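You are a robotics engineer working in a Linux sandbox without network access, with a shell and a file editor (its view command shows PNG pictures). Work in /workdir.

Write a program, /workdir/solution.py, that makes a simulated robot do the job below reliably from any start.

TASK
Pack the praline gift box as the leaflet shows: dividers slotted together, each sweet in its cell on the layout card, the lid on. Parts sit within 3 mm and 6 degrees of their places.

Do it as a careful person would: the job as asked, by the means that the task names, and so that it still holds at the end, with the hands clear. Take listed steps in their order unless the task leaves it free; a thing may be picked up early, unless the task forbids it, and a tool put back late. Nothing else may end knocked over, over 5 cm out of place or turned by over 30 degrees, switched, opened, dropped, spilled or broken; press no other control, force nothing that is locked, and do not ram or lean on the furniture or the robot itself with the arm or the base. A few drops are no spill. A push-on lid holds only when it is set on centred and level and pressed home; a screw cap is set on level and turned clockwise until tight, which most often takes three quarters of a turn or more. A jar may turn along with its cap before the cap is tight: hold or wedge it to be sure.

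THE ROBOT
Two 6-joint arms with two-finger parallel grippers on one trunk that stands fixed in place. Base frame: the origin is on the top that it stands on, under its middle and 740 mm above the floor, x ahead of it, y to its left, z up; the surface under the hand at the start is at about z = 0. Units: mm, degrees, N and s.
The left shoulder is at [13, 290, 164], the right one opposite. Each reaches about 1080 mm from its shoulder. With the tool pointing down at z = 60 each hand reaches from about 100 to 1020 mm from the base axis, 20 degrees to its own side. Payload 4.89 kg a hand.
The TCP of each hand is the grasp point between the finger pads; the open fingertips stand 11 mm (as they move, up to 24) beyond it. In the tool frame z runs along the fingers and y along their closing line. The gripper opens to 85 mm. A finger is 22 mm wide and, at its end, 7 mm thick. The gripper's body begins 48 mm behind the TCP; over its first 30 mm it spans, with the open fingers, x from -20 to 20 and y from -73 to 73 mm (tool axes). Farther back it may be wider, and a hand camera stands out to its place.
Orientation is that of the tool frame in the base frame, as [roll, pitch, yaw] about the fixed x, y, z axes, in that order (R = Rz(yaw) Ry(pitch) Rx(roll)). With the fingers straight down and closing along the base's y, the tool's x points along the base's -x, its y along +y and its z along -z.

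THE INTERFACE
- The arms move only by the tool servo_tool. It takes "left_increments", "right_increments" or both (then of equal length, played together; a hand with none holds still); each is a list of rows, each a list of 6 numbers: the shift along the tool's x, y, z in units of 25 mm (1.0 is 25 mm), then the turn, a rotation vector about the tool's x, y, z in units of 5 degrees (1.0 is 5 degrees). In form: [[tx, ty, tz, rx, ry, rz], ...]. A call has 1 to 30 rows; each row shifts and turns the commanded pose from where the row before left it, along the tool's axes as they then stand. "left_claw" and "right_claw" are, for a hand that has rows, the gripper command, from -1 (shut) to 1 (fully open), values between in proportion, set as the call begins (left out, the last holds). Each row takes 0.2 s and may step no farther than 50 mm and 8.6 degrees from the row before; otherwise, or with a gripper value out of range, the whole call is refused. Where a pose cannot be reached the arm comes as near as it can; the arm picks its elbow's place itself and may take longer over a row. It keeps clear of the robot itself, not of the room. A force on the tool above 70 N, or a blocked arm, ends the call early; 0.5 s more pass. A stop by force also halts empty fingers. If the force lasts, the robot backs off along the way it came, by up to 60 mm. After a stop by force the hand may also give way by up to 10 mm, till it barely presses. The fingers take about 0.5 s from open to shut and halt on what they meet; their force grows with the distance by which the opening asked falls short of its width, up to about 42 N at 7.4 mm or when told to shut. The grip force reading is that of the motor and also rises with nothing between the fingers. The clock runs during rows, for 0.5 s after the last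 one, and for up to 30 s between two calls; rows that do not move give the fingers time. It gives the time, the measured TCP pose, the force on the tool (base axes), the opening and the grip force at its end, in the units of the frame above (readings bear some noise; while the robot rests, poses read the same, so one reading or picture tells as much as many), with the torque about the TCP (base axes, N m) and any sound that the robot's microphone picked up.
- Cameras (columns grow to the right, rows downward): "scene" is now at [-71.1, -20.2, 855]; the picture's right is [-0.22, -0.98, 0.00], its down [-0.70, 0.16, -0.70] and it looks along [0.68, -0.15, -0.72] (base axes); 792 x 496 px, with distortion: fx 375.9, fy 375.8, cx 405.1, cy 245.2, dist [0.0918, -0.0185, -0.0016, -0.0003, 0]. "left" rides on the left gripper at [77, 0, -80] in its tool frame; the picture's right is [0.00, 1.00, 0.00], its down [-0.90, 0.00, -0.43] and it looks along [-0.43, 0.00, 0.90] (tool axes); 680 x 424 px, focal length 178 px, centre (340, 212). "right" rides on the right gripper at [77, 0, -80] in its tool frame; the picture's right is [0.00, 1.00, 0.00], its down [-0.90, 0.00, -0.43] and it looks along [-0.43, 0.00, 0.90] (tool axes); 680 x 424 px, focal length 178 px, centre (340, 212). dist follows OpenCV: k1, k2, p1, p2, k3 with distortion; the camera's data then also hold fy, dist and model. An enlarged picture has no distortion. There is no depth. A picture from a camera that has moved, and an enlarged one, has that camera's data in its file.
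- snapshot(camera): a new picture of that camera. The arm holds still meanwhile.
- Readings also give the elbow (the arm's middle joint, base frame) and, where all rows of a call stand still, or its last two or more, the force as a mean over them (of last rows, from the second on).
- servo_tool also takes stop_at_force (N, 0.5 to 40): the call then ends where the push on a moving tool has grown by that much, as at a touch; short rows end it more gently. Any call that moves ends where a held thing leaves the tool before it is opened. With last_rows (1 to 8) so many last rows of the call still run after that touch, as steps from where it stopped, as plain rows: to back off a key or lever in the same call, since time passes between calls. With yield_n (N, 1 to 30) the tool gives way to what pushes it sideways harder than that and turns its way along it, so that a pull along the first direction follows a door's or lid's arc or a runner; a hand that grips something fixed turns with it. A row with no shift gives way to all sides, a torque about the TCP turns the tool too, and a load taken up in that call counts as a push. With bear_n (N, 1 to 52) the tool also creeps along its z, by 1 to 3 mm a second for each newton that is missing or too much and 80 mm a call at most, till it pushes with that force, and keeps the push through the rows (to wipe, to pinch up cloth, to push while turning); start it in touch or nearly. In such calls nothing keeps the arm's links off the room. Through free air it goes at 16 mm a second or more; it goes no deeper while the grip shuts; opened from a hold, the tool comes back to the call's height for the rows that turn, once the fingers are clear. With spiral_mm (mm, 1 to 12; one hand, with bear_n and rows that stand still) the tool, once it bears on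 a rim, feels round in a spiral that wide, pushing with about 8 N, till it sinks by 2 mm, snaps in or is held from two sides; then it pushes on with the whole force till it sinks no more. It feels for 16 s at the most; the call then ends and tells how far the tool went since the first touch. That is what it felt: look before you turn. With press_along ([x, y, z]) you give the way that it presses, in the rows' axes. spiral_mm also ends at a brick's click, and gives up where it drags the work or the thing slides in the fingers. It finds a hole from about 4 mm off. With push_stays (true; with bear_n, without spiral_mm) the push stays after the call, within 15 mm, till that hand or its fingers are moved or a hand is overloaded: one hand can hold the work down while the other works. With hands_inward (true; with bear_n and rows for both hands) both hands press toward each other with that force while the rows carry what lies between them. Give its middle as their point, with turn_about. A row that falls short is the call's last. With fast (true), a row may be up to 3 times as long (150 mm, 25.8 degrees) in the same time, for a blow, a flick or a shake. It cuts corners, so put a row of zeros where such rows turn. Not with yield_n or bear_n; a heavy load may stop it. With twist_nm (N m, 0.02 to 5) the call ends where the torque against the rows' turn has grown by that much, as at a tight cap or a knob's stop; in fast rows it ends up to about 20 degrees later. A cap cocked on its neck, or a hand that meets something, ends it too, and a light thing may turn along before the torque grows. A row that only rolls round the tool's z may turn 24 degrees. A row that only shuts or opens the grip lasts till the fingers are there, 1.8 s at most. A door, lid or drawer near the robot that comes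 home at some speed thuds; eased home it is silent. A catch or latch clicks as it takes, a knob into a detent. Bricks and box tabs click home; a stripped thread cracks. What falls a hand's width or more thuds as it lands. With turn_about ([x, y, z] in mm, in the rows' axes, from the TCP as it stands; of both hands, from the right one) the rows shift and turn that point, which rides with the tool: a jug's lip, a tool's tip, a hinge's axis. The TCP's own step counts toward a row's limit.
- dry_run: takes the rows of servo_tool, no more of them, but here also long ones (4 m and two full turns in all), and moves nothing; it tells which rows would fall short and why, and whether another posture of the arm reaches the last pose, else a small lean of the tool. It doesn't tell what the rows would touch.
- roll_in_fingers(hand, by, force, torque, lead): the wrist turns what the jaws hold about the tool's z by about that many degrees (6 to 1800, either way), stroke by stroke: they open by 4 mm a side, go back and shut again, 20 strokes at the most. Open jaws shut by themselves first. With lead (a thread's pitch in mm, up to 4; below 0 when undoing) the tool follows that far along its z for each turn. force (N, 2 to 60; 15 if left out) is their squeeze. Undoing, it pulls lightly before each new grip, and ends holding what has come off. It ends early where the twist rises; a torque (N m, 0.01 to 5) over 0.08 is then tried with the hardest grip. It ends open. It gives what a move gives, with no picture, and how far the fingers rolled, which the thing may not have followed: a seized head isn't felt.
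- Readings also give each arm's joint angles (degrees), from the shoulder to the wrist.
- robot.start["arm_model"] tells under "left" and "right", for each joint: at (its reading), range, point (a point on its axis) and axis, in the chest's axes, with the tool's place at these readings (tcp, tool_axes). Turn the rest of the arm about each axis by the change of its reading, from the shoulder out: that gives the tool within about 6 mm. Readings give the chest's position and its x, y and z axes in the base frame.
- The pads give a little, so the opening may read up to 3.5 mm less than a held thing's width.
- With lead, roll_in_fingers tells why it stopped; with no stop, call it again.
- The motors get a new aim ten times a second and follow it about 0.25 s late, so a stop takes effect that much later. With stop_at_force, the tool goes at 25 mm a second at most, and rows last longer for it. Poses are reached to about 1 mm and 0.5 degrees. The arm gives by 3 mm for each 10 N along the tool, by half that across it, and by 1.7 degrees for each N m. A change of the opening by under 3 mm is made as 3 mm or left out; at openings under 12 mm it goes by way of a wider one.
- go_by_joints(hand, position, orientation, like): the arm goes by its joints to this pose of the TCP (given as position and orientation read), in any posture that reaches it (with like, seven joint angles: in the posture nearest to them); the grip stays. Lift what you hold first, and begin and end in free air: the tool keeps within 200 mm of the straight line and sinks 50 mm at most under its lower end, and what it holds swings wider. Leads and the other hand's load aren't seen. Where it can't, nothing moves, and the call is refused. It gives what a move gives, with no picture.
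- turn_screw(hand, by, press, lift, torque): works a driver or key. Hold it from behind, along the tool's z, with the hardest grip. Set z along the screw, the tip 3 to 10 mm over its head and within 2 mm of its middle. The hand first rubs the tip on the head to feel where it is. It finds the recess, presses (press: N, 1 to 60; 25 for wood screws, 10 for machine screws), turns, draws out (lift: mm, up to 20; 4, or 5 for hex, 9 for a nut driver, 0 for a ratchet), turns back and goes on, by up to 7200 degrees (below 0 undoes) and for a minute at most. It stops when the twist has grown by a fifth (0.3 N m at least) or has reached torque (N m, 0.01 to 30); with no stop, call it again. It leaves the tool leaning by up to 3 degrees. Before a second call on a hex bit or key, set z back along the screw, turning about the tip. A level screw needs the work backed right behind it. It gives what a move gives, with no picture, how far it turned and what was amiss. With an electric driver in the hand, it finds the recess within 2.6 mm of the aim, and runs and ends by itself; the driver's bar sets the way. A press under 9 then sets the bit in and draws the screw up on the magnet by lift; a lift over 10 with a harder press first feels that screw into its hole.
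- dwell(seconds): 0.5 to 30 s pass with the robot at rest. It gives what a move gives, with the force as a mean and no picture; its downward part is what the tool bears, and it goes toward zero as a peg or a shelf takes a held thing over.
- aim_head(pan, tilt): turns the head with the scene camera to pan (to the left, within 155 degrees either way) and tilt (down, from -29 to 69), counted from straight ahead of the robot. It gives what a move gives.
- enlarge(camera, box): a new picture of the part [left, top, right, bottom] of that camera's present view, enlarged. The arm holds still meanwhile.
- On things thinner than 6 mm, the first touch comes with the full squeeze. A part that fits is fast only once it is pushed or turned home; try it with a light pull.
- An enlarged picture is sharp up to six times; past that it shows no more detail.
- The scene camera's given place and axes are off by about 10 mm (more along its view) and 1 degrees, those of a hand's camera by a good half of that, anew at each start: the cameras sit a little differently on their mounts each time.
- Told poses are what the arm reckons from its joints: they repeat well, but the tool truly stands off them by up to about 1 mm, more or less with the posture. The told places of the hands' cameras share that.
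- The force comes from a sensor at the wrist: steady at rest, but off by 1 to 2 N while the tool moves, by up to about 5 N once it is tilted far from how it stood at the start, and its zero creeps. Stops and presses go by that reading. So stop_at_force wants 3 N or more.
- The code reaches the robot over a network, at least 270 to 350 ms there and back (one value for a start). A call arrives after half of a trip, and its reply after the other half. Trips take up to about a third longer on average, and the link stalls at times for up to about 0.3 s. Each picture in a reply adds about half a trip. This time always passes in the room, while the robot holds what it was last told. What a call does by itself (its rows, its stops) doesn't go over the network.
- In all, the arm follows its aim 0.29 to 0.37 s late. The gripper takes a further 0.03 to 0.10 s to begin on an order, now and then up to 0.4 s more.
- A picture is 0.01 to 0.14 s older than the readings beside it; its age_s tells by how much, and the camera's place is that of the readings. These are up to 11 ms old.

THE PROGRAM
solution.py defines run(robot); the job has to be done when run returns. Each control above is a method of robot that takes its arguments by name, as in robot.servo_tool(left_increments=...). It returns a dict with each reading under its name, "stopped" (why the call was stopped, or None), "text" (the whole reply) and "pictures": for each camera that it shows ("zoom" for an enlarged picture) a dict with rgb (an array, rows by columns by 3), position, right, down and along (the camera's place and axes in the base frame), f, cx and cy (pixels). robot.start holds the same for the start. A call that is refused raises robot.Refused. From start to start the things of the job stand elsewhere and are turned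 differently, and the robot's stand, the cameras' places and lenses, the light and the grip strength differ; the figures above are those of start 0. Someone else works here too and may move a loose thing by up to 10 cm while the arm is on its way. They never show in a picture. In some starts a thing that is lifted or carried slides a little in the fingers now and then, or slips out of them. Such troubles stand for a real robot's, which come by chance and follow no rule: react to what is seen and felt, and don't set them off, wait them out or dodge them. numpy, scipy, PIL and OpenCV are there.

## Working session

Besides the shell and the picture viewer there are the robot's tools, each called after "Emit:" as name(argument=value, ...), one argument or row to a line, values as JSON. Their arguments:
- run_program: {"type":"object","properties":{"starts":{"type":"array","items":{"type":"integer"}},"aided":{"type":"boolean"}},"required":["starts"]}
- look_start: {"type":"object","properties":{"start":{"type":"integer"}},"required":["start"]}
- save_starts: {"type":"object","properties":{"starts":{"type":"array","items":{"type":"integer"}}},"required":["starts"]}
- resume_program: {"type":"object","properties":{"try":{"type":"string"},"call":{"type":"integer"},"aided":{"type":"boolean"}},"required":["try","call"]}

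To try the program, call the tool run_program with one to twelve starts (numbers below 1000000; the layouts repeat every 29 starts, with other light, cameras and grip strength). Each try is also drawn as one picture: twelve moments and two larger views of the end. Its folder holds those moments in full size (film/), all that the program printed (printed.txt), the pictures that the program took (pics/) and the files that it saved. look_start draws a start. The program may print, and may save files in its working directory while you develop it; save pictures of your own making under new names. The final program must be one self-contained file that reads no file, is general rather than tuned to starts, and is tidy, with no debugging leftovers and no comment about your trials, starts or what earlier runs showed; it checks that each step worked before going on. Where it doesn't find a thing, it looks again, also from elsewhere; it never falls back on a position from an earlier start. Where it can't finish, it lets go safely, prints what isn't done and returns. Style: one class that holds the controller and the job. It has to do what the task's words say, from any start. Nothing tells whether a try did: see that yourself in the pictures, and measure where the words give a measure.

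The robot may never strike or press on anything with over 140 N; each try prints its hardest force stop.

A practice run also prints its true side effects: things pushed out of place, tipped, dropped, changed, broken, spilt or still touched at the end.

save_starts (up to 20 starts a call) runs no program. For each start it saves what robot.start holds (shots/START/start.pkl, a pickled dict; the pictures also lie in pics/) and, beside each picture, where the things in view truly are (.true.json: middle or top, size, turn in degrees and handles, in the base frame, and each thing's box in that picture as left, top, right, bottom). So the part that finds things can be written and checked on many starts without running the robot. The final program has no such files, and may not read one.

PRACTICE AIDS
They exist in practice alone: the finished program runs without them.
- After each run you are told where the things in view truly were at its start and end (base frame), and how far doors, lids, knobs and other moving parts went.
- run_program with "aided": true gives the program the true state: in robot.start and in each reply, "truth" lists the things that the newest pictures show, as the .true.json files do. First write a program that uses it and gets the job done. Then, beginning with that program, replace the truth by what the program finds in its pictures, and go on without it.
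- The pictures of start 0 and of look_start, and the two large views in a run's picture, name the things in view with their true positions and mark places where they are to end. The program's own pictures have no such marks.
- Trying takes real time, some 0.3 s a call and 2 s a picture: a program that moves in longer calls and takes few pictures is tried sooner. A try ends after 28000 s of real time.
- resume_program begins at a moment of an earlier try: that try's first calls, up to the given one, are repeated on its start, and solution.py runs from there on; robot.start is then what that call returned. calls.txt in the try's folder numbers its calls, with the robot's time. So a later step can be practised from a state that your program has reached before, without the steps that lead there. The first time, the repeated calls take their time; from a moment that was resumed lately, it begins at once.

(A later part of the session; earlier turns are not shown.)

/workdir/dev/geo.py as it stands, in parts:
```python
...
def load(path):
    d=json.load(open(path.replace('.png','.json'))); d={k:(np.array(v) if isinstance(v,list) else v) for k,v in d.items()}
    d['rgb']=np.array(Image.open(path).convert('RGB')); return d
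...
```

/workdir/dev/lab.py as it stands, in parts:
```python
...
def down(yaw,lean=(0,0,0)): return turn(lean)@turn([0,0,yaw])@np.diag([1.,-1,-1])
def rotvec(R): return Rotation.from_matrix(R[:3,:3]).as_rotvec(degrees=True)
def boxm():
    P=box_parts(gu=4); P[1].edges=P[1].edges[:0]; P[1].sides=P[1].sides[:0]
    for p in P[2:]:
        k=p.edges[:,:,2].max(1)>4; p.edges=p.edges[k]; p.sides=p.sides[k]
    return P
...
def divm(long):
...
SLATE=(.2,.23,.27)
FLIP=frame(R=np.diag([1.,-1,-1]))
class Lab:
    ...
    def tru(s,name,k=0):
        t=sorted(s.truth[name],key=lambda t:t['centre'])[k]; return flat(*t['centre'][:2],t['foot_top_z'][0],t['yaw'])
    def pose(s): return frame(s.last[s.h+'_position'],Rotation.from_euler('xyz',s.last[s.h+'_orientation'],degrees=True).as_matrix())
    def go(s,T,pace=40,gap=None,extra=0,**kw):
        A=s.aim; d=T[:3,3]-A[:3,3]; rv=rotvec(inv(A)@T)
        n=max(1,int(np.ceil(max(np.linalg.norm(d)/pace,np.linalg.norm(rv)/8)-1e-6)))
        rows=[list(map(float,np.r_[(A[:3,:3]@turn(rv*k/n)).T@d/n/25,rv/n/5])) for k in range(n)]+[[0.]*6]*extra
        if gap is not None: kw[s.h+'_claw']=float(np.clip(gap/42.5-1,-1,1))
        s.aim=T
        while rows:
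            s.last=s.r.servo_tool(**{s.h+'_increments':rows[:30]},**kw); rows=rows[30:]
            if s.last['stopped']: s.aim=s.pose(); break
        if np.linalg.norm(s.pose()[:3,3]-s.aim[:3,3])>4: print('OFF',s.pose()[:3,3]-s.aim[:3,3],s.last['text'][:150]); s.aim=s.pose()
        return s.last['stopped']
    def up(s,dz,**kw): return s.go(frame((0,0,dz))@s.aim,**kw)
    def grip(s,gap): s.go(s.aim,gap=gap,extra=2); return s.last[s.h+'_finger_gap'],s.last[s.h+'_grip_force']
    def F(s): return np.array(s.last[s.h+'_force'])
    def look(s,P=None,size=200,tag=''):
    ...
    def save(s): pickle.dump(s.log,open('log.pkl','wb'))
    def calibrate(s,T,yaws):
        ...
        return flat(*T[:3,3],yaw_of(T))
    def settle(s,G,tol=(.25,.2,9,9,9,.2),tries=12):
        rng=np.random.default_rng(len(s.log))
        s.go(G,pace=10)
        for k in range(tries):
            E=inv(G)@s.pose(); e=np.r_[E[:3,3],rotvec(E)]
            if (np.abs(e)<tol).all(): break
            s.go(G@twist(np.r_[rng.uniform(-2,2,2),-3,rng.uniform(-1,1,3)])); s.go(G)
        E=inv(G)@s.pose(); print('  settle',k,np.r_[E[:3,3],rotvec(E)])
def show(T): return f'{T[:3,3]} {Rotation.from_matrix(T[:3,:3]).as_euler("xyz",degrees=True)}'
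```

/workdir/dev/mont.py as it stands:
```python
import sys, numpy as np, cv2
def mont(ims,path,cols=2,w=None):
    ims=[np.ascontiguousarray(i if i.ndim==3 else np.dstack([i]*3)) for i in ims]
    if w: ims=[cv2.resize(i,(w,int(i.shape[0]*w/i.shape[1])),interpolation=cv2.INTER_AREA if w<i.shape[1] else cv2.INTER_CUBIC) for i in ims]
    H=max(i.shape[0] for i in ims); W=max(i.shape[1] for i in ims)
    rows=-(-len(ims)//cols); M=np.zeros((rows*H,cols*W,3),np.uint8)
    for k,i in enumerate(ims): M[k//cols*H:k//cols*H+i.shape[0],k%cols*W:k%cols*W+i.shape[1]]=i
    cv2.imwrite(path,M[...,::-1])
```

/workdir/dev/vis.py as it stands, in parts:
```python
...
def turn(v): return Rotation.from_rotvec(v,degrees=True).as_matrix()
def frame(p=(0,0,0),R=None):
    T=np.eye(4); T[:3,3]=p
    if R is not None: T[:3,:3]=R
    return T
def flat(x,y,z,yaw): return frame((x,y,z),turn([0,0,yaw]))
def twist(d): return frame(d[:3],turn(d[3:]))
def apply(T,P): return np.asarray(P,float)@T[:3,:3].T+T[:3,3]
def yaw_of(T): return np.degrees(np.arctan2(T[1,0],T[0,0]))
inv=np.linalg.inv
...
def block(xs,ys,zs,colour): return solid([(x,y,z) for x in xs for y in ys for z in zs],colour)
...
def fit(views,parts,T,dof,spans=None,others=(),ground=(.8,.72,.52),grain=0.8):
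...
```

Emit:
run_program(
  starts=[1],
  aided=true,
)

```text
start 1: the program ran to its end; ended at 231 s after 176 calls; force stops 0; side effects: none; picture: runs/011_start1/film.png
truly, at the start (base frame, mm): gift box middle [761.0, -202.0, 11.0], turned 85.0 degrees; long divider middle [728.0, -415.0, 15.0], turned 90.0 degrees; short divider middle [816.0, -415.0, 15.0], turned 90.0 degrees; long divider middle [684.0, -415.0, 15.0], turned 90.0 degrees; short divider middle [772.0, -415.0, 15.0], turned 90.0 degrees; dark praline middle [686.0, 36.0, 16.0], turned 90.0 degrees; white praline middle [748.0, -18.0, 15.0], turned 90.0 degrees; raspberry praline middle [682.0, 98.0, 16.0], turned 89.0 degrees; pistachio praline middle [733.0, 92.0, 15.0], turned 105.0 degrees; foiled praline middle [681.0, -33.0, 16.0], turned 72.0 degrees; blueberry praline middle [735.0, 37.0, 15.0], turned 93.0 degrees; marzipan bar middle [796.0, 15.0, 15.0], turned 98.0 degrees; ribboned lid middle [790.0, -634.0, 26.0], turned 85.0 degrees; layout card middle [482.0, -425.0, 89.0], turned 70.0 degrees; praline leaflet middle [530.0, -67.0, 133.0], turned 91.0 degrees
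truly, at the end (base frame, mm): gift box middle [761.0, -202.0, 11.0], turned 85.0 degrees; long divider middle [780.0, -208.0, 14.0], turned 92.0 degrees; short divider middle [745.0, -189.0, 19.0], turned 171.0 degrees; long divider middle [744.0, -194.0, 14.0], turned 73.0 degrees; short divider middle [772.0, -415.0, 15.0], turned 90.0 degrees; dark praline middle [686.0, 36.0, 16.0], turned 90.0 degrees; white praline middle [748.0, -18.0, 15.0], turned 90.0 degrees; raspberry praline middle [682.0, 98.0, 16.0], turned 89.0 degrees; pistachio praline middle [733.0, 92.0, 15.0], turned 105.0 degrees; foiled praline middle [681.0, -33.0, 16.0], turned 72.0 degrees; blueberry praline middle [735.0, 37.0, 15.0], turned 93.0 degrees; marzipan bar middle [796.0, 15.0, 15.0], turned 98.0 degrees; ribboned lid middle [790.0, -634.0, 26.0], turned 85.0 degrees; praline leaflet middle [530.0, -67.0, 133.0], turned 91.0 degrees; layout card middle [482.0, -425.0, 89.0], turned 70.0 degrees
683.98 -415.09    5.  ] [  0.     0.   -90.12] 0.6102941176470589 0.30227333529458367
 grip (1.9, 27.7) [-0.7 -0.4  0.5]
 H [-0.02  0.48 33.4 ] [179.9   -0.2    0.12]
 F [-0.3 -0.5  0. ]
 box [ 760.79 -201.57    1.28] [ 0.    0.   84.39] 0.9583333333333334 0.15402888194866807
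 held [ 3.08  0.39 33.41] [179.9   -0.2    0.31] 0.5915492957746479 0.18594338978013555
  settle 11 [ 0.17 -0.73  0.18  0.2   0.    0.  ]
 in stopped in row 4 (right hand): the force on the tool changed by as much as was asked; the commanded pose now lies on the row's line, as far along as the tool got [ 0.3   0.96 15.12] [0.2 0.1 0. ] [-0.4 -1.5  0.4]
 open (13.9, 0.1)
divider [ 727.56 -415.19    5.  ] [  0.     0.   -90.13] 0.948905109489051 0.17674295689811134
 grip (1.9, 27.3) [ 0.7 -0.1  0.9]
 H [-0.2  -0.08 34.8 ] [-179.8    -0.3     0.23]
 F [-0.3 -1.  -0.4]
 box [ 760.83 -201.58    1.28] [ 0.    0.   84.41] 0.9883268482490273 0.13495637650787537
 held [-4.41  0.56 34.78] [-179.8    -0.3    -0.88] 0.6714285714285714 0.25794594003772453
  settle 11 [ 0.84  0.32 -0.12 -0.3  -0.    0.13]
 in stopped in row 7 (right hand): the force on the tool changed by as much as was asked; the commanded pose now lies on the row's line, as far along as the tool got [ 0.79 -0.63 15.1 ] [-0.31 -0.4  -0.23] [-0.6 -0.6  0.6]
 open (13.9, 0.1)
divider [ 771.63 -415.1     5.  ] [ 0.    0.   89.89] 0.9680851063829787 0.10787381910303238
 grip (1.9, 27.4) [-3.  -0.4  1. ]
 H [-16.43   0.59  32.99] [ 179.9    -0.3  -179.79]
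 F [-0.8  0.   0. ]
 box [ 760.37 -201.31    1.28] [ 0.   0.  84.4] 0.6934306569343066 0.15861094166792739
 held [-16.16   2.31  32.99] [179.91  -0.3  178.17] 0.2857142857142857 0.168238875098897
  settle 11 [ 0.51 -0.13  0.48 -0.1  -0.2  -0.03]
 in None [-0.21  0.17 -2.12] [ 0.09 -0.2   0.03] [ 0.  -0.3  0.5]
 open (13.9, 0.1)
divider [ 815.81 -415.41    5.  ] [ 0.    0.   89.97] 0.8969072164948454 0.23230046491539216
 grip (1.9, 27.2) [-0.3  0.2  0.5]
 H [-17.47   0.06  33.81] [179.9    0.3  179.93]
 F [-0.5  0.2 -0.6]
 box [ 760.43 -201.29    1.28] [ 0.    0.   84.42] 0.6776556776556777 0.20940529301674027
 held [-14.95   2.01  33.83] [179.88   0.29 176.39] 0.46153846153846156 0.2278486739711757
  settle 11 [ 0.29  0.78  0.58 -0.1   0.1  -0.19]
 in stopped in row 9 (right hand): the force on the tool changed by as much as was asked; the commanded pose now lies on the row's line, as far along as the tool got [-0.32  0.9  16.38] [ 0.09 -0.21  0.29] [-0.2 -0.3  0.6]
 open (13.9, 0.0)
```

```bash
cd /workdir/dev && cat > showlog.py <<'EOF'
import sys,pickle,glob
from mont import *
run=sys.argv[1]; tags=sys.argv[2].split(',') if len(sys.argv)>2 else None
L=pickle.load(open(glob.glob(f'/workdir/runs/{int(run):03d}_*/log.pkl')[0],'rb'))
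S=[l for l in L if tags is None or tags==['all'] or l['tag'] in tags]
if len(sys.argv)>3: a,b=map(int,sys.argv[3].split(':')); S=S[a:b]
cols=int(sys.argv[4]) if len(sys.argv)>4 else 3
mont([l['pic']['rgb'] for l in S],'/workdir/dev/a.png',cols,min(680,1600//cols)); print([l['tag'] for l in S])
EOF
python3 showlog.py 11 rack,hover,end,in,after 0:12
```

```text
['rack', 'hover', 'end', 'in', 'after', 'rack', 'hover', 'end', 'in', 'after', 'rack', 'hover']
```

View /workdir/dev/a.png

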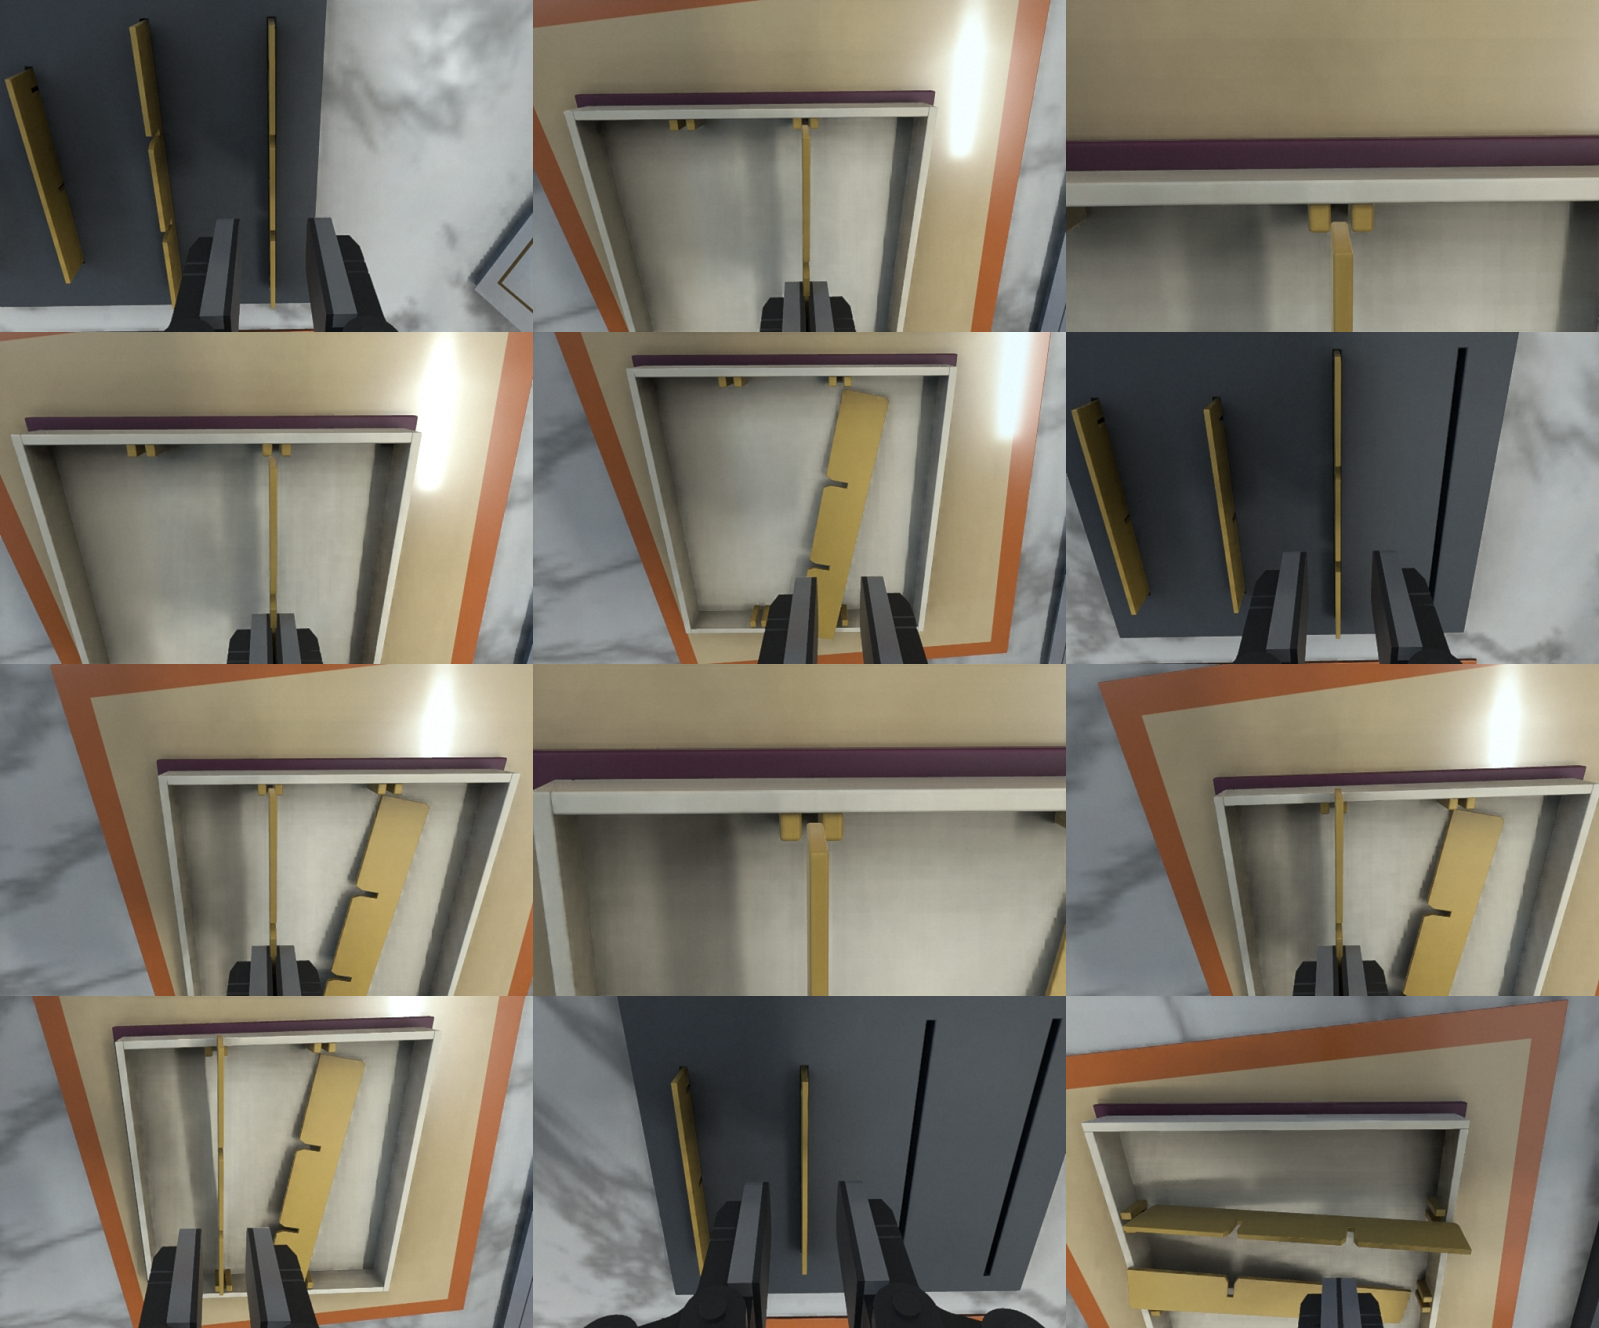

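```bash
cd /workdir/dev && cat > e6.py <<'EOF'
def run(robot):
    s=Lab(robot,'right'); rng=np.random.default_rng(0); out={}
    s.up(340-s.aim[2,3]); s.go(frame([740,-300,300],down(180)))
    G=frame([760.3,-200.6,90.2],down(264.3))
    def res(G=G): P=s.pose(); return np.r_[P[:3,3]-G[:3,3],rotvec(P[:3,:3]@G[:3,:3].T)]
    def rows(Ts,**kw):
        R=[]
        for T in Ts: E=inv(s.aim)@T; R.append(list(map(float,np.r_[E[:3,3]/25,rotvec(E)/5]))); s.aim=T
        s.last=robot.servo_tool(right_increments=R,**kw)
    s.go(G)
    kinds={'up3':lambda:[G@twist(np.r_[0,0,-3,0,0,0])]*2+[G],'up10':lambda:[G@twist(np.r_[0,0,-10,0,0,0])]*2+[G],
      'rnd':lambda:[G@twist(np.r_[rng.uniform(-2,2,2),-3,rng.uniform(-1,1,3)])]*2+[G],
      'rot':lambda:[G@twist(np.r_[0,0,-2,0,0,rng.choice([-3,3])])]*2+[G],
      'big':lambda:[G@twist(np.r_[rng.uniform(-8,8,2),-8,rng.uniform(-3,3,3)])]*2+[G]}
    for n,f in kinds.items():
        out[n]=[]
        for k in range(16): rows(f()); out[n].append(res())
    for n,(step,kw) in {'d1':(1,{}),'d2f':(2,dict(stop_at_force=5)),'d4':(4,{})}.items():
        out[n]=[]
        for k in range(6):
            rows(kinds['big']()); a=[res()]
            for j in range(3):
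                rows([frame((0,0,-step*(i+1)))@s.aim for i in range(4//step)],**kw); a.append(res(s.aim))
            out[n].append(np.array(a)); rows([G])
    pickle.dump(out,open('out.pkl','wb'))
EOF
cd .. && cat dev/vis.py dev/lab.py dev/e6.py > solution.py
```

```text
(no output)
```

Emit:
run_program(
  starts=[1],
  aided=true,
)

```text
start 1: the program ran to its end; ended at 259 s after 173 calls; force stops 0; side effects: none; picture: runs/012_start1/film.png
truly, at the start (base frame, mm): gift box middle [761.0, -202.0, 11.0], turned 85.0 degrees; long divider middle [728.0, -415.0, 15.0], turned 90.0 degrees; short divider middle [816.0, -415.0, 15.0], turned 90.0 degrees; long divider middle [684.0, -415.0, 15.0], turned 90.0 degrees; short divider middle [772.0, -415.0, 15.0], turned 90.0 degrees; dark praline middle [686.0, 36.0, 16.0], turned 90.0 degrees; white praline middle [748.0, -18.0, 15.0], turned 90.0 degrees; raspberry praline middle [682.0, 98.0, 16.0], turned 89.0 degrees; pistachio praline middle [733.0, 92.0, 15.0], turned 105.0 degrees; foiled praline middle [681.0, -33.0, 16.0], turned 72.0 degrees; blueberry praline middle [735.0, 37.0, 15.0], turned 93.0 degrees; marzipan bar middle [796.0, 15.0, 15.0], turned 98.0 degrees; ribboned lid middle [790.0, -634.0, 26.0], turned 85.0 degrees; layout card middle [482.0, -425.0, 89.0], turned 70.0 degrees; praline leaflet middle [530.0, -67.0, 133.0], turned 91.0 degrees
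truly, at the end (base frame, mm): gift box middle [761.0, -202.0, 11.0], turned 85.0 degrees; long divider middle [728.0, -415.0, 15.0], turned 90.0 degrees; short divider middle [816.0, -415.0, 15.0], turned 90.0 degrees; long divider middle [684.0, -415.0, 15.0], turned 90.0 degrees; short divider middle [772.0, -415.0, 15.0], turned 90.0 degrees; dark praline middle [686.0, 36.0, 16.0], turned 90.0 degrees; white praline middle [748.0, -18.0, 15.0], turned 90.0 degrees; raspberry praline middle [682.0, 98.0, 16.0], turned 89.0 degrees; pistachio praline middle [733.0, 92.0, 15.0], turned 105.0 degrees; foiled praline middle [681.0, -33.0, 16.0], turned 72.0 degrees; blueberry praline middle [735.0, 37.0, 15.0], turned 93.0 degrees; marzipan bar middle [796.0, 15.0, 15.0], turned 98.0 degrees; ribboned lid middle [790.0, -634.0, 26.0], turned 85.0 degrees; praline leaflet middle [530.0, -67.0, 133.0], turned 91.0 degrees; layout card middle [482.0, -425.0, 89.0], turned 70.0 degrees
```

```bash
cd /workdir && python3 -c "
import pickle,numpy as np
np.set_printoptions(precision=2,suppress=True,linewidth=200)
o=pickle.load(open('runs/012_start1/out.pkl','rb'))
for n,a in o.items():
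    a=np.array(a); print(n)
    if a.ndim==2: print(a.T)
    else:
        for b in a: print(b[:,0],b[:,1],b[:,2],b[:,5])
"
```

```text
up3
[[ 0.9   1.    1.    0.9   0.9   1.    0.9   0.9   1.    1.    0.9   1.    0.9   0.8   0.9   0.9 ]
 [-0.5  -0.5  -0.5  -0.5  -0.5  -0.5  -0.5  -0.6  -0.6  -0.6  -0.6  -0.6  -0.6  -0.6  -0.6  -0.6 ]
 [ 0.    0.2   0.1   0.    0.1   0.2   0.    0.1   0.1   0.1   0.    0.    0.    0.1   0.2   0.3 ]
 [-0.1  -0.1  -0.1  -0.1  -0.1  -0.1  -0.1  -0.1  -0.1  -0.1  -0.1  -0.1  -0.1  -0.1  -0.1  -0.1 ]
 [ 0.01  0.01  0.01  0.01  0.01  0.01  0.01  0.01  0.01  0.01  0.01  0.01  0.01  0.01  0.01  0.01]
 [ 0.   -0.1   0.    0.    0.    0.    0.    0.    0.    0.    0.    0.    0.    0.    0.    0.  ]]
up10
[[ 0.8   0.7   0.6   0.6   0.4   0.5   0.4   0.4   0.1   0.1   0.    0.2   0.1   0.2   0.2   0.1 ]
 [-0.7  -0.7  -0.7  -0.7  -0.7  -0.7  -0.8  -0.8  -0.9  -0.9  -0.9  -0.8  -1.   -1.   -1.   -1.  ]
 [ 0.1  -0.1   0.1  -0.2   0.3  -0.1   0.1  -0.4   0.4   0.2  -0.1  -0.5   0.3   0.   -0.1   0.5 ]
 [-0.1  -0.1  -0.   -0.   -0.   -0.   -0.1  -0.1  -0.1  -0.1  -0.1  -0.1  -0.   -0.1  -0.1  -0.1 ]
 [ 0.01  0.01 -0.   -0.   -0.   -0.    0.01  0.01  0.01  0.01  0.01  0.01 -0.    0.01  0.01  0.01]
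 [-0.1   0.    0.    0.    0.    0.    0.    0.   -0.1   0.   -0.1  -0.1   0.    0.    0.   -0.1 ]]
rnd
[[ 0.1   0.2   0.1   0.5   0.7   0.6   0.4   0.3   0.3   0.2   0.2   0.    0.    0.   -0.3  -0.1 ]
 [-0.5  -0.5  -0.5  -0.6  -0.3  -0.5  -0.6  -0.6  -0.5  -0.6  -0.4  -0.3  -0.2  -0.2  -0.4  -0.5 ]
 [ 0.1  -0.1  -0.2   0.2   0.2   0.1   0.2   0.1   0.3   0.    0.1   0.5   0.6   0.3   0.2   0.3 ]
 [ 0.01  0.01  0.17  0.17  0.11  0.11 -0.    0.1  -0.    0.01  0.01 -0.1  -0.1  -0.09 -0.09 -0.11]
 [ 0.1   0.1  -0.32 -0.32  0.09  0.09 -0.   -0.01 -0.    0.1   0.1   0.01  0.01  0.11  0.11 -0.09]
 [-0.1  -0.1  -0.1  -0.1  -0.1  -0.1  -0.1  -0.1  -0.1  -0.1  -0.1  -0.1  -0.1   0.1   0.1   0.1 ]]
rot
[[ 0.3   0.3   0.4   0.4   0.3   0.5   0.4   0.4   0.2   0.2   0.2   0.4   0.4   0.4   0.5   0.6 ]
 [-0.3  -0.3  -0.2  -0.3  -0.2  -0.2  -0.2  -0.3  -0.1   0.    0.    0.    0.    0.   -0.1  -0.3 ]
 [ 0.    0.    0.    0.1   0.1   0.1   0.    0.1  -0.3  -0.2  -0.1   0.    0.1   0.1   0.2   0.3 ]
 [-0.11 -0.11 -0.11 -0.11 -0.12 -0.12 -0.12 -0.13 -0.1  -0.1  -0.11 -0.11 -0.11 -0.11 -0.11 -0.12]
 [-0.09 -0.09 -0.09 -0.09 -0.19 -0.19 -0.19 -0.29  0.01  0.01 -0.09 -0.09 -0.09 -0.09 -0.09 -0.19]
 [ 0.2   0.    0.2   0.    0.2  -0.1   0.1   0.1  -0.1   0.    0.1  -0.1  -0.3  -0.1  -0.2  -0.2 ]]
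big
[[ 0.4   0.1   0.    0.    0.2   0.3   0.3   0.5   0.4   0.1   0.    0.1   0.3   0.4   0.4   0.5 ]
 [-0.5  -0.5   0.   -0.2  -0.1  -0.1  -0.3   0.1   0.1  -0.4   0.3   0.4  -0.4  -0.2  -0.4  -0.4 ]
 [ 0.    0.2   0.1  -0.2   0.5   0.3   0.3   0.4   0.2   0.3  -0.2   0.   -0.2   0.3   0.7   0.6 ]
 [-0.12 -0.12  0.08 -0.02 -0.01 -0.01 -0.01 -0.   -0.   -0.1   0.1   0.2   0.21  0.    0.   -0.01]
 [-0.19 -0.19 -0.21 -0.2  -0.1  -0.1  -0.1  -0.   -0.    0.01 -0.01 -0.02  0.08  0.    0.   -0.1 ]
 [ 0.1  -0.1  -0.1  -0.1  -0.1  -0.3  -0.2  -0.2  -0.2  -0.2  -0.1  -0.2  -0.1  -0.1   0.    0.  ]]
d1
[0.3 0.4 0.2 0.3] [-0.1  0.1 -0.1  1. ] [-0.6 -0.8 -1.1 -0.1] [0. 0. 0. 0.]
[ 0.   0.1  0.1 -0.1] [0.9 0.9 1.  0.8] [-0.3 -0.7 -0.8 -1.3] [-0.1 -0.1 -0.1 -0.1]
[-0.6 -0.2 -0.3 -0.2] [1.  0.9 0.9 1. ] [-0.4 -1.1 -1.3 -0.3] [0. 0. 0. 0.]
[0.5 0.4 0.3 0.4] [0.9 0.8 0.5 0.8] [-0.3 -0.6 -1.1 -1.1] [0.1 0.1 0.1 0.1]
[ 0.   0.  -0.3 -0.4] [0.4 0.7 0.6 0.5] [-0.3 -0.9 -1.4 -0.3] [0.1 0.1 0.1 0.1]
[-0.4 -0.3 -0.1 -0.2] [0.8 0.7 0.7 0.6] [-0.5 -1.  -0.5 -0.7] [0.1 0.1 0.1 0.1]
d2f
[ 0.4 -0.1  0.1  0. ] [0.4 0.2 0.2 0.2] [-0.2 -0.4 -0.7 -0.8] [0. 0. 0. 0.]
[0.1 0.  0.1 0. ] [0.8 0.7 0.9 0.8] [-0.6 -0.7 -0.6 -0.5] [-0.2 -0.1 -0.1 -0.1]
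[ 0.   0.2 -0.1  0.1] [0.7 0.6 0.8 0.8] [ 0.1 -0.9 -1.2 -1.1] [0. 0. 0. 0.]
[ 0.  -0.1 -0.4  0.1] [0.6 0.4 0.5 0.5] [ 0.1 -0.6 -0.6 -0.3] [0. 0. 0. 0.]
[0.  0.1 0.1 0. ] [0.1 0.1 0.2 0.4] [-0.4 -0.6 -0.7 -0.6] [0. 0. 0. 0.]
[ 0.  -0.1 -0.5  0. ] [0.5 0.7 0.7 0.7] [-0.4 -0.6 -0.5 -0.7] [-0.1  0.   0.   0. ]
d4
[-0.2 -0.3 -0.2 -0.1] [0.7 0.4 0.4 0.5] [-0.2 -0.5 -0.6 -0.7] [-0.1  0.   0.   0. ]
[-0.3 -0.1  0.1 -0.1] [0.2 0.1 0.5 0. ] [-1.  -1.  -0.9 -1.3] [-0.1 -0.1 -0.1 -0.1]
[0.4 0.5 0.4 0.8] [0.3 0.  0.1 0.1] [-0.6 -0.7 -1.  -1.1] [-0.1 -0.1 -0.1 -0.1]
[0.4 0.3 0.3 0.1] [0.6 0.3 0.5 0.6] [ 0.  -0.4 -0.5 -0.8] [-0.2 -0.2 -0.2 -0.2]
[0.3 0.4 0.5 0.6] [0.1 0.4 0.2 0.4] [-0.8 -1.2 -1.  -0.9] [-0.2 -0.2 -0.2 -0.2]
[0.5 0.4 0.2 0.2] [0.4 0.4 0.4 0.5] [-0.4 -0.7 -0.7 -0.8] [-0.2 -0.1 -0.1 -0.1]
```

```bash
cd /workdir/dev && python3 - <<'EOF'
import pickle,cv2
from mont import *
L=pickle.load(open('../runs/011_start1/log.pkl','rb'))
S=[l for l in L if l['tag'] in('after','end','in','hover')]
print([l['tag'] for l in S])
c=lambda im,x,y,w:cv2.resize(im[y:y+int(w*.62),x:x+w],(680,424),interpolation=cv2.INTER_CUBIC)
mont([c(S[3]['pic']['rgb'],340,40,160),c(S[1]['pic']['rgb'],270,230,160),S[9]['pic']['rgb'],S[11]['pic']['rgb'],S[13]['pic']['rgb'],S[15]['pic']['rgb']],'a.png',2)
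EOF
```

```text
['hover', 'end', 'in', 'after', 'hover', 'end', 'in', 'after', 'hover', 'end', 'in', 'after', 'hover', 'end', 'in', 'after']
```

View /workdir/dev/a.png

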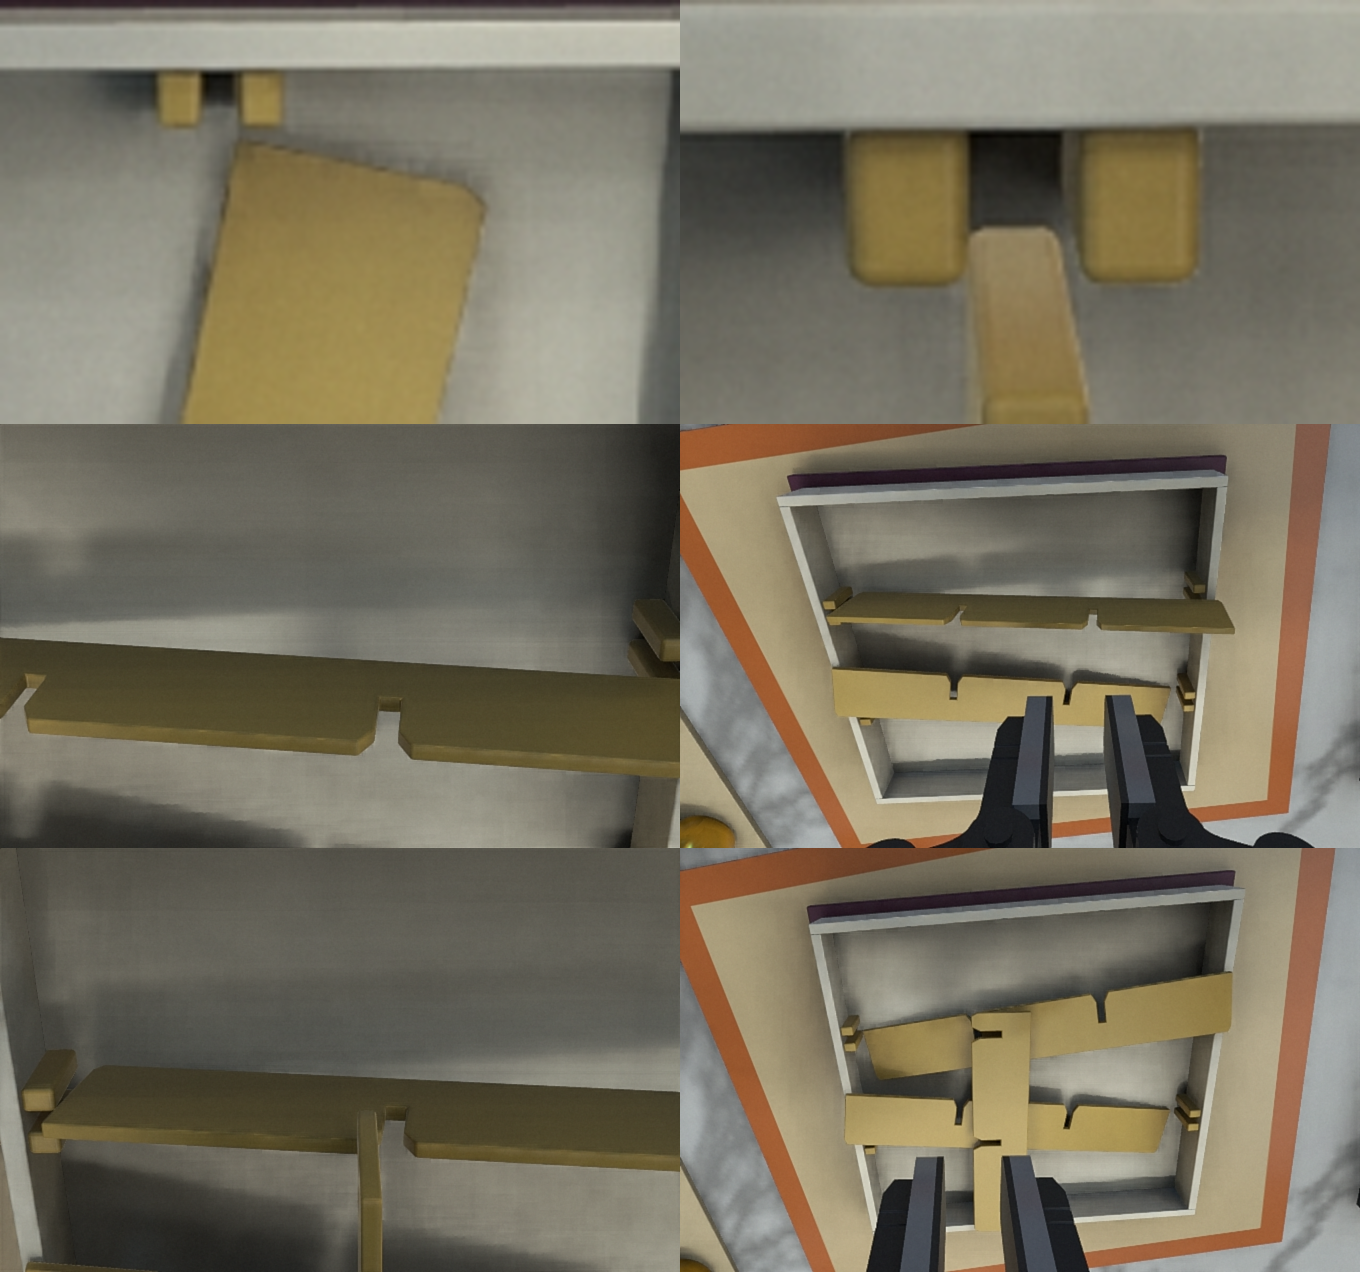

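```bash
cd /workdir && sed -n 88,104p runs/011_start1/calls.txt | cut -c1-330
```

```text
88 116.8 s servo_tool
89 117.9 s servo_tool
90 120.1 s servo_tool
91 120.4 s enlarge
92 122.6 s servo_tool
93 123.7 s servo_tool
94 124.0 s enlarge
95 126.4 s servo_tool
96 126.7 s enlarge
97 128.1 s servo_tool
98 129.6 s servo_tool
99 131.4 s servo_tool
100 133.2 s servo_tool
101 134.4 s servo_tool
102 137.7 s servo_tool
103 138.8 s servo_tool
104 139.2 s enlarge
```

```bash
cd /workdir/dev && python3 - <<'EOF'
s=open('lab.py').read()
s=s.replace("            if s.last['stopped']: s.aim=s.pose(); break","""            if s.last['stopped']:
                if 'as much as was asked' not in s.last['stopped']: print('STOP',s.last['stopped'],s.last[s.h+'_finger_gap'])
                P=s.pose(); k=(P[:3,3]-A[:3,3])@d/max(d@d,1e-6); s.aim=frame(A[:3,3]+k*d,A[:3,:3]@turn(rv*k)); break""")
i=s.index("    def settle"); j=s.index("def show")
s=s[:i]+'''    def settle(s,G,tol=(.25,.15,.6,9,9,.12),tries=40,quiet=False):
        rng=np.random.default_rng(len(s.log))
        s.go(G,pace=10)
        for k in range(tries):
            E=inv(G)@s.pose(); e=np.r_[E[:3,3],rotvec(E)]
            if (np.abs(e)<tol).all(): break
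            A=s.aim@twist(-0.4*e); R=[]
            for T in [A@twist(np.r_[rng.uniform(-5,5,2),-5,rng.uniform(-2,2,3)])]*2+[A]:
                E=inv(s.aim)@T; R.append(list(map(float,np.r_[E[:3,3]/25,rotvec(E)/5]))); s.aim=T
            s.last=s.r.servo_tool(**{s.h+'_increments':R})
        E=inv(G)@s.pose()
        if not quiet: print('  settle',k,np.r_[E[:3,3],rotvec(E)])
        return k
'''+s[j:]
open('lab.py','w').write(s)
EOF
cat > e7.py <<'EOF'
def run(robot):
    s=Lab(robot,'right')
    try: job(s)
    finally: s.save()
def job(s):
    s.up(340-s.aim[2,3]); s.go(frame([740,-300,300],down(180)))
    B=s.calibrate(s.tru('gift box'),[(90,150,60,0),(5,90,50,0),(90,80,40,0),(180,90,40,20),(180,70,40,0)])
    BM=boxm()
    T=s.tru('long divider',1)
    rack=([block((-75,75),(-90,90),(0,10.5),SLATE)],flat(750,-415,0,90))
    G=flat(0,18,3,180); M=divm(True)
    T=T@flat(0,0,0,180); hold=flat(0,0,34,0)@FLIP
    s.go(frame((0,0,40))@T@hold,gap=20)
    v=s.look(apply(T,[0,0,15]),220,'rack')
    f=fit([v],M,T,(0,1,5),(3,3,2),[rack],SLATE); T=f.T; print('divider',show(T),f.support,f.rms)
    s.go(frame((0,0,15))@T@hold); s.go(T@hold,pace=5)
    print(' grip',s.grip(0),s.F()); H=inv(s.pose())@T; print(' H',show(H))
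    s.up(20,pace=4); s.up(30)
    s.go(frame((0,0,50))@B@G@inv(H))
    for dx,dy in [(0,0),(0,.3),(0,-.3),(0,.6),(0,-.6),(0,.9),(0,-.9),(0,1.3),(0,-1.3),(.8,0),(-.8,0),(1.6,0),(-1.6,0),(0,0)]:
        s.go(frame((0,0,20))@B@G@inv(H))
        v=s.look(apply(s.pose(),[40,0,40]),200,'hover')
        f=fit([v],BM,B,(0,1,5),(3,3,2),[(M,s.pose()@H)]); B=f.T
        g=fit([v],M,s.pose()@H,(1,5),(1,1),[(BM,B)]); H=inv(s.pose())@g.T
        k=s.settle(frame((0,0,16))@B@G@frame((dx,dy,0))@inv(H),quiet=True)
        E=inv(B@G)@s.pose()@H
        s.look(apply(s.pose()@H,[61.5,0,10]),50,'end')
        st=s.up(-8,pace=1,stop_at_force=5); E2=inv(B@G)@s.pose()@H
        print(dx,dy,'box',B[:2,3],round(yaw_of(B),2),'H',H[1,3].round(2),round(yaw_of(H),2),'n',k,E[:3,3],round(yaw_of(E),2),'JAM' if st else 'ok',E2[:3,3],s.F())
        s.up(12,pace=3)
    s.settle(frame((0,0,16))@B@G@inv(H))
    st=s.up(-18,pace=1,stop_at_force=5); print(st,show(inv(B@G)@s.pose()@H))
    s.look(apply(s.pose(),[40,0,40]),200,'in')
    print(' open',s.grip(14)); s.up(40); s.look(apply(B,[0,0,10]),260,'after')
EOF
cd .. && cat dev/vis.py dev/lab.py dev/e7.py > solution.py
```

```text
(no output)
```

Emit:
run_program(
  starts=[1],
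  aided=true,
)

```text
start 1: the program ran to its end; ended at 295 s after 200 calls; force stops 0; side effects: none; picture: runs/013_start1/film.png
truly, at the start (base frame, mm): gift box middle [761.0, -202.0, 11.0], turned 85.0 degrees; long divider middle [728.0, -415.0, 15.0], turned 90.0 degrees; short divider middle [816.0, -415.0, 15.0], turned 90.0 degrees; long divider middle [684.0, -415.0, 15.0], turned 90.0 degrees; short divider middle [772.0, -415.0, 15.0], turned 90.0 degrees; dark praline middle [686.0, 36.0, 16.0], turned 90.0 degrees; white praline middle [748.0, -18.0, 15.0], turned 90.0 degrees; raspberry praline middle [682.0, 98.0, 16.0], turned 89.0 degrees; pistachio praline middle [733.0, 92.0, 15.0], turned 105.0 degrees; foiled praline middle [681.0, -33.0, 16.0], turned 72.0 degrees; blueberry praline middle [735.0, 37.0, 15.0], turned 93.0 degrees; marzipan bar middle [796.0, 15.0, 15.0], turned 98.0 degrees; ribboned lid middle [790.0, -634.0, 26.0], turned 85.0 degrees; layout card middle [482.0, -425.0, 89.0], turned 70.0 degrees; praline leaflet middle [530.0, -67.0, 133.0], turned 91.0 degrees
truly, at the end (base frame, mm): gift box middle [758.0, -203.0, 11.0], turned 84.0 degrees; long divider middle [740.0, -201.0, 16.0], turned 84.0 degrees; short divider middle [816.0, -415.0, 15.0], turned 90.0 degrees; long divider middle [684.0, -415.0, 15.0], turned 90.0 degrees; short divider middle [772.0, -415.0, 15.0], turned 90.0 degrees; dark praline middle [686.0, 36.0, 16.0], turned 90.0 degrees; white praline middle [748.0, -18.0, 15.0], turned 90.0 degrees; raspberry praline middle [682.0, 98.0, 16.0], turned 89.0 degrees; pistachio praline middle [733.0, 92.0, 15.0], turned 105.0 degrees; foiled praline middle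 [681.0, -33.0, 16.0], turned 72.0 degrees; blueberry praline middle [735.0, 37.0, 15.0], turned 93.0 degrees; marzipan bar middle [796.0, 15.0, 15.0], turned 98.0 degrees; ribboned lid middle [790.0, -634.0, 26.0], turned 85.0 degrees; praline leaflet middle [530.0, -67.0, 133.0], turned 91.0 degrees; layout card middle [482.0, -425.0, 89.0], turned 70.0 degrees
box [ 760.51 -201.64    1.34] [ 0.07  0.11 84.49] mount [-2.9  -5.36  6.83] [0.56 0.5  0.84]
divider [ 727.91 -415.16    5.  ] [  0.     0.   -89.96] 0.708029197080292 0.2937290295146642
 grip (1.9, 27.6) [-1.9  0.1  0.8]
 H [ 0.14  0.49 33.8 ] [180.    -0.2    0.16]
0 0 box [ 760.83 -201.44] 84.48 H 0.07 0.13 n 7 [-0.11  0.08 16.26] -0.01 ok [-0.06 -0.01  8.16] [0.2 0.1 0.3]
0 0.3 box [ 760.65 -201.32] 84.5 H 0.12 0.17 n 13 [ 0.32  0.23 15.87] -0.07 ok [0.16 0.32 7.87] [-0.1 -0.2  0.5]
0 -0.3 box [ 760.66 -201.55] 84.5 H -0.24 0.14 n 12 [ 0.13 -0.35 15.66] -0.04 ok [ 0.31 -0.13  7.66] [-0.4  0.   0.6]
0 0.6 box [ 760.58 -201.72] 84.55 H 0.32 -0.87 n 3 [-0.15  0.48 16.06] -0.08 JAM [ 0.12 -0.   11.16] [-0.5  0.  -0.3]
0 -0.6 box [ 760.31 -201.68] 84.14 H 0.11 0.18 n 4 [ 0.18 -0.67 16.36] -0.02 ok [ 0.17 -0.57  7.96] [-0.3 -0.5  0.4]
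0 0.9 box [ 759.87 -201.7 ] 84.2 H 0.27 0.18 n 1 [ 0.04  0.76 15.76] -0.08 ok [0.19 0.68 8.16] [-0.7  0.   0.7]
0 -0.9 box [ 760.18 -201.6 ] 84.23 H 0.77 -0.94 n 0 [ 0.14 -0.91 15.76] 0.01 JAM [-0.12 -0.77 11.06] [-0.8  0.1 -0.3]
0 1.3 box [ 760.14 -201.59] 83.75 H 0.02 0.22 n 0 [ 0.08  1.44 15.66] 0.03 JAM [ 0.11  1.77 12.76] [-0.7 -0.2  0.8]
0 -1.3 box [ 760.25 -201.59] 83.8 H 0.03 0.18 n 6 [-0.18 -1.32 15.86] -0.08 ok [ 0.01 -1.61  8.16] [-0.4 -0.8  0.5]
0.8 0 box [ 758.8  -201.46] 83.81 H 0.56 -0.88 n 10 [ 0.85 -0.1  15.46] 0.07 ok [ 0.76 -0.21  7.76] [ 0.  -0.5  0.4]
-0.8 0 box [ 758.67 -201.75] 83.28 H -0.03 0.19 n 9 [-0.93 -0.18 15.76] 0.03 ok [-0.1  -0.38  7.36] [-0.6 -0.2  0. ]
1.6 0 box [ 758.1  -201.75] 83.47 H -0.32 0.14 n 5 [ 1.75  0.14 16.06] 0.09 ok [ 1.71 -0.06  7.36] [-0.4 -0.2  0.1]
-1.6 0 box [ 757.42 -203.1 ] 83.66 H 0.2 0.15 n 7 [-1.8  -0.07 15.96] -0.01 JAM [-1.6  -0.05 14.46] [-0.8 -0.1 -0.4]
0 0 box [ 757.54 -203.  ] 83.65 H -0.19 0.23 n 4 [ 0.23 -0.24 15.96] 0.03 ok [ 0.01 -0.07  7.86] [-0.6 -0.2  0. ]
  settle 9 [-0.14 -0.   -0.36 -0.1   0.1   0.07]
stopped in row 18 (right hand): the force on the tool changed by as much as was asked; the commanded pose now lies on the row's line, as far along as the tool got [0.1  0.35 2.36] [-0.1  -0.3  -0.17]
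 open (13.9, 0.0)
```

```bash
cd /workdir/dev && cat > e8.py <<'EOF'
def run(robot):
    s=Lab(robot,'right')
    try: job(s)
    finally: s.save()
def job(s):
    s.up(340-s.aim[2,3]); s.go(frame([740,-300,300],down(180)))
    B=s.calibrate(s.tru('gift box'),[(90,150,60,0),(5,90,50,0),(90,80,40,0),(180,90,40,20),(180,70,40,0)])
    BM=boxm(); dz=frame((0,0,B[2,3]-2))
    D=[s.tru('long divider',0),s.tru('long divider',1),s.tru('short divider',0),s.tru('short divider',1)]
    rack=([block((-75,75),(-90,90),(0,10.5),SLATE)],flat(750,-415,0,90))
    goals=[flat(0,18,4,180),flat(0,-24,4,180),flat(-21,13.5,4,90),flat(21,13.5,4,90)]
    inbox=[]
    for k,(T,G) in enumerate(zip(D,goals)):
      long=k<2; M=divm(long); T=dz@T
      if long: T=T@flat(0,0,0,180); hold=flat(0,0,34,0)@FLIP
      else: hold=flat(-16.5,0,34,180)@FLIP
      for attempt in range(3):
        s.go(frame((0,0,40))@T@hold,gap=20)
        v=s.look(apply(T,[0,0,15]),220,'rack')
        f=fit([v],M,T,(0,1,5),(3,3,2),[rack],SLATE); T=f.T; print('divider',show(T),f.support,f.rms)
        s.go(frame((0,0,15))@T@hold); s.go(T@hold,pace=5)
        g=s.grip(0); H=inv(s.pose())@T; print(' H',g,show(H))
        H=frame([H[0,3],0,H[2,3]],inv(hold)[:3,:3])
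        if s.up(20,pace=4) or s.up(30): s.look(tag='lost'); continue
        print(' gap',s.last[s.h+'_finger_gap'],s.last[s.h+'_grip_force'])
        s.go(frame((0,0,50))@B@G@inv(H)); s.go(frame((0,0,25))@B@G@inv(H))
        v=s.look(apply(s.pose(),[40,0,40]),200,'hover')
        f=fit([v],BM,B,(0,1,5),(3,3,2),[(M,s.pose()@H)]+[(m,B@g) for m,g in inbox]); B=f.T; print(' box',show(B),f.support,f.rms)
        s.settle(frame((0,0,15.5 if long else 21))@B@G@inv(H),tol=(.5,.3,.6,9,9,.2))
        s.look(apply(s.pose(),[(61.5 if long else 28.5),0,25]),50,'end')
        st=s.go(frame((0,0,-2.5))@B@G@inv(H),pace=1,stop_at_force=6); print(' in',bool(st),show(inv(B@G)@s.pose()@H),s.F())
        s.go(s.aim,extra=3,bear_n=10); print(' press',show(inv(B@G)@s.pose()@H),s.F()); s.aim=s.pose()
        print(' open',s.grip(14)); s.up(40)
        inbox.append((M,G)); s.look(apply(B,[0,0,10]),260,'after')
        break
EOF
cd .. && cat dev/vis.py dev/lab.py dev/e8.py > solution.py
```

```text
(no output)
```

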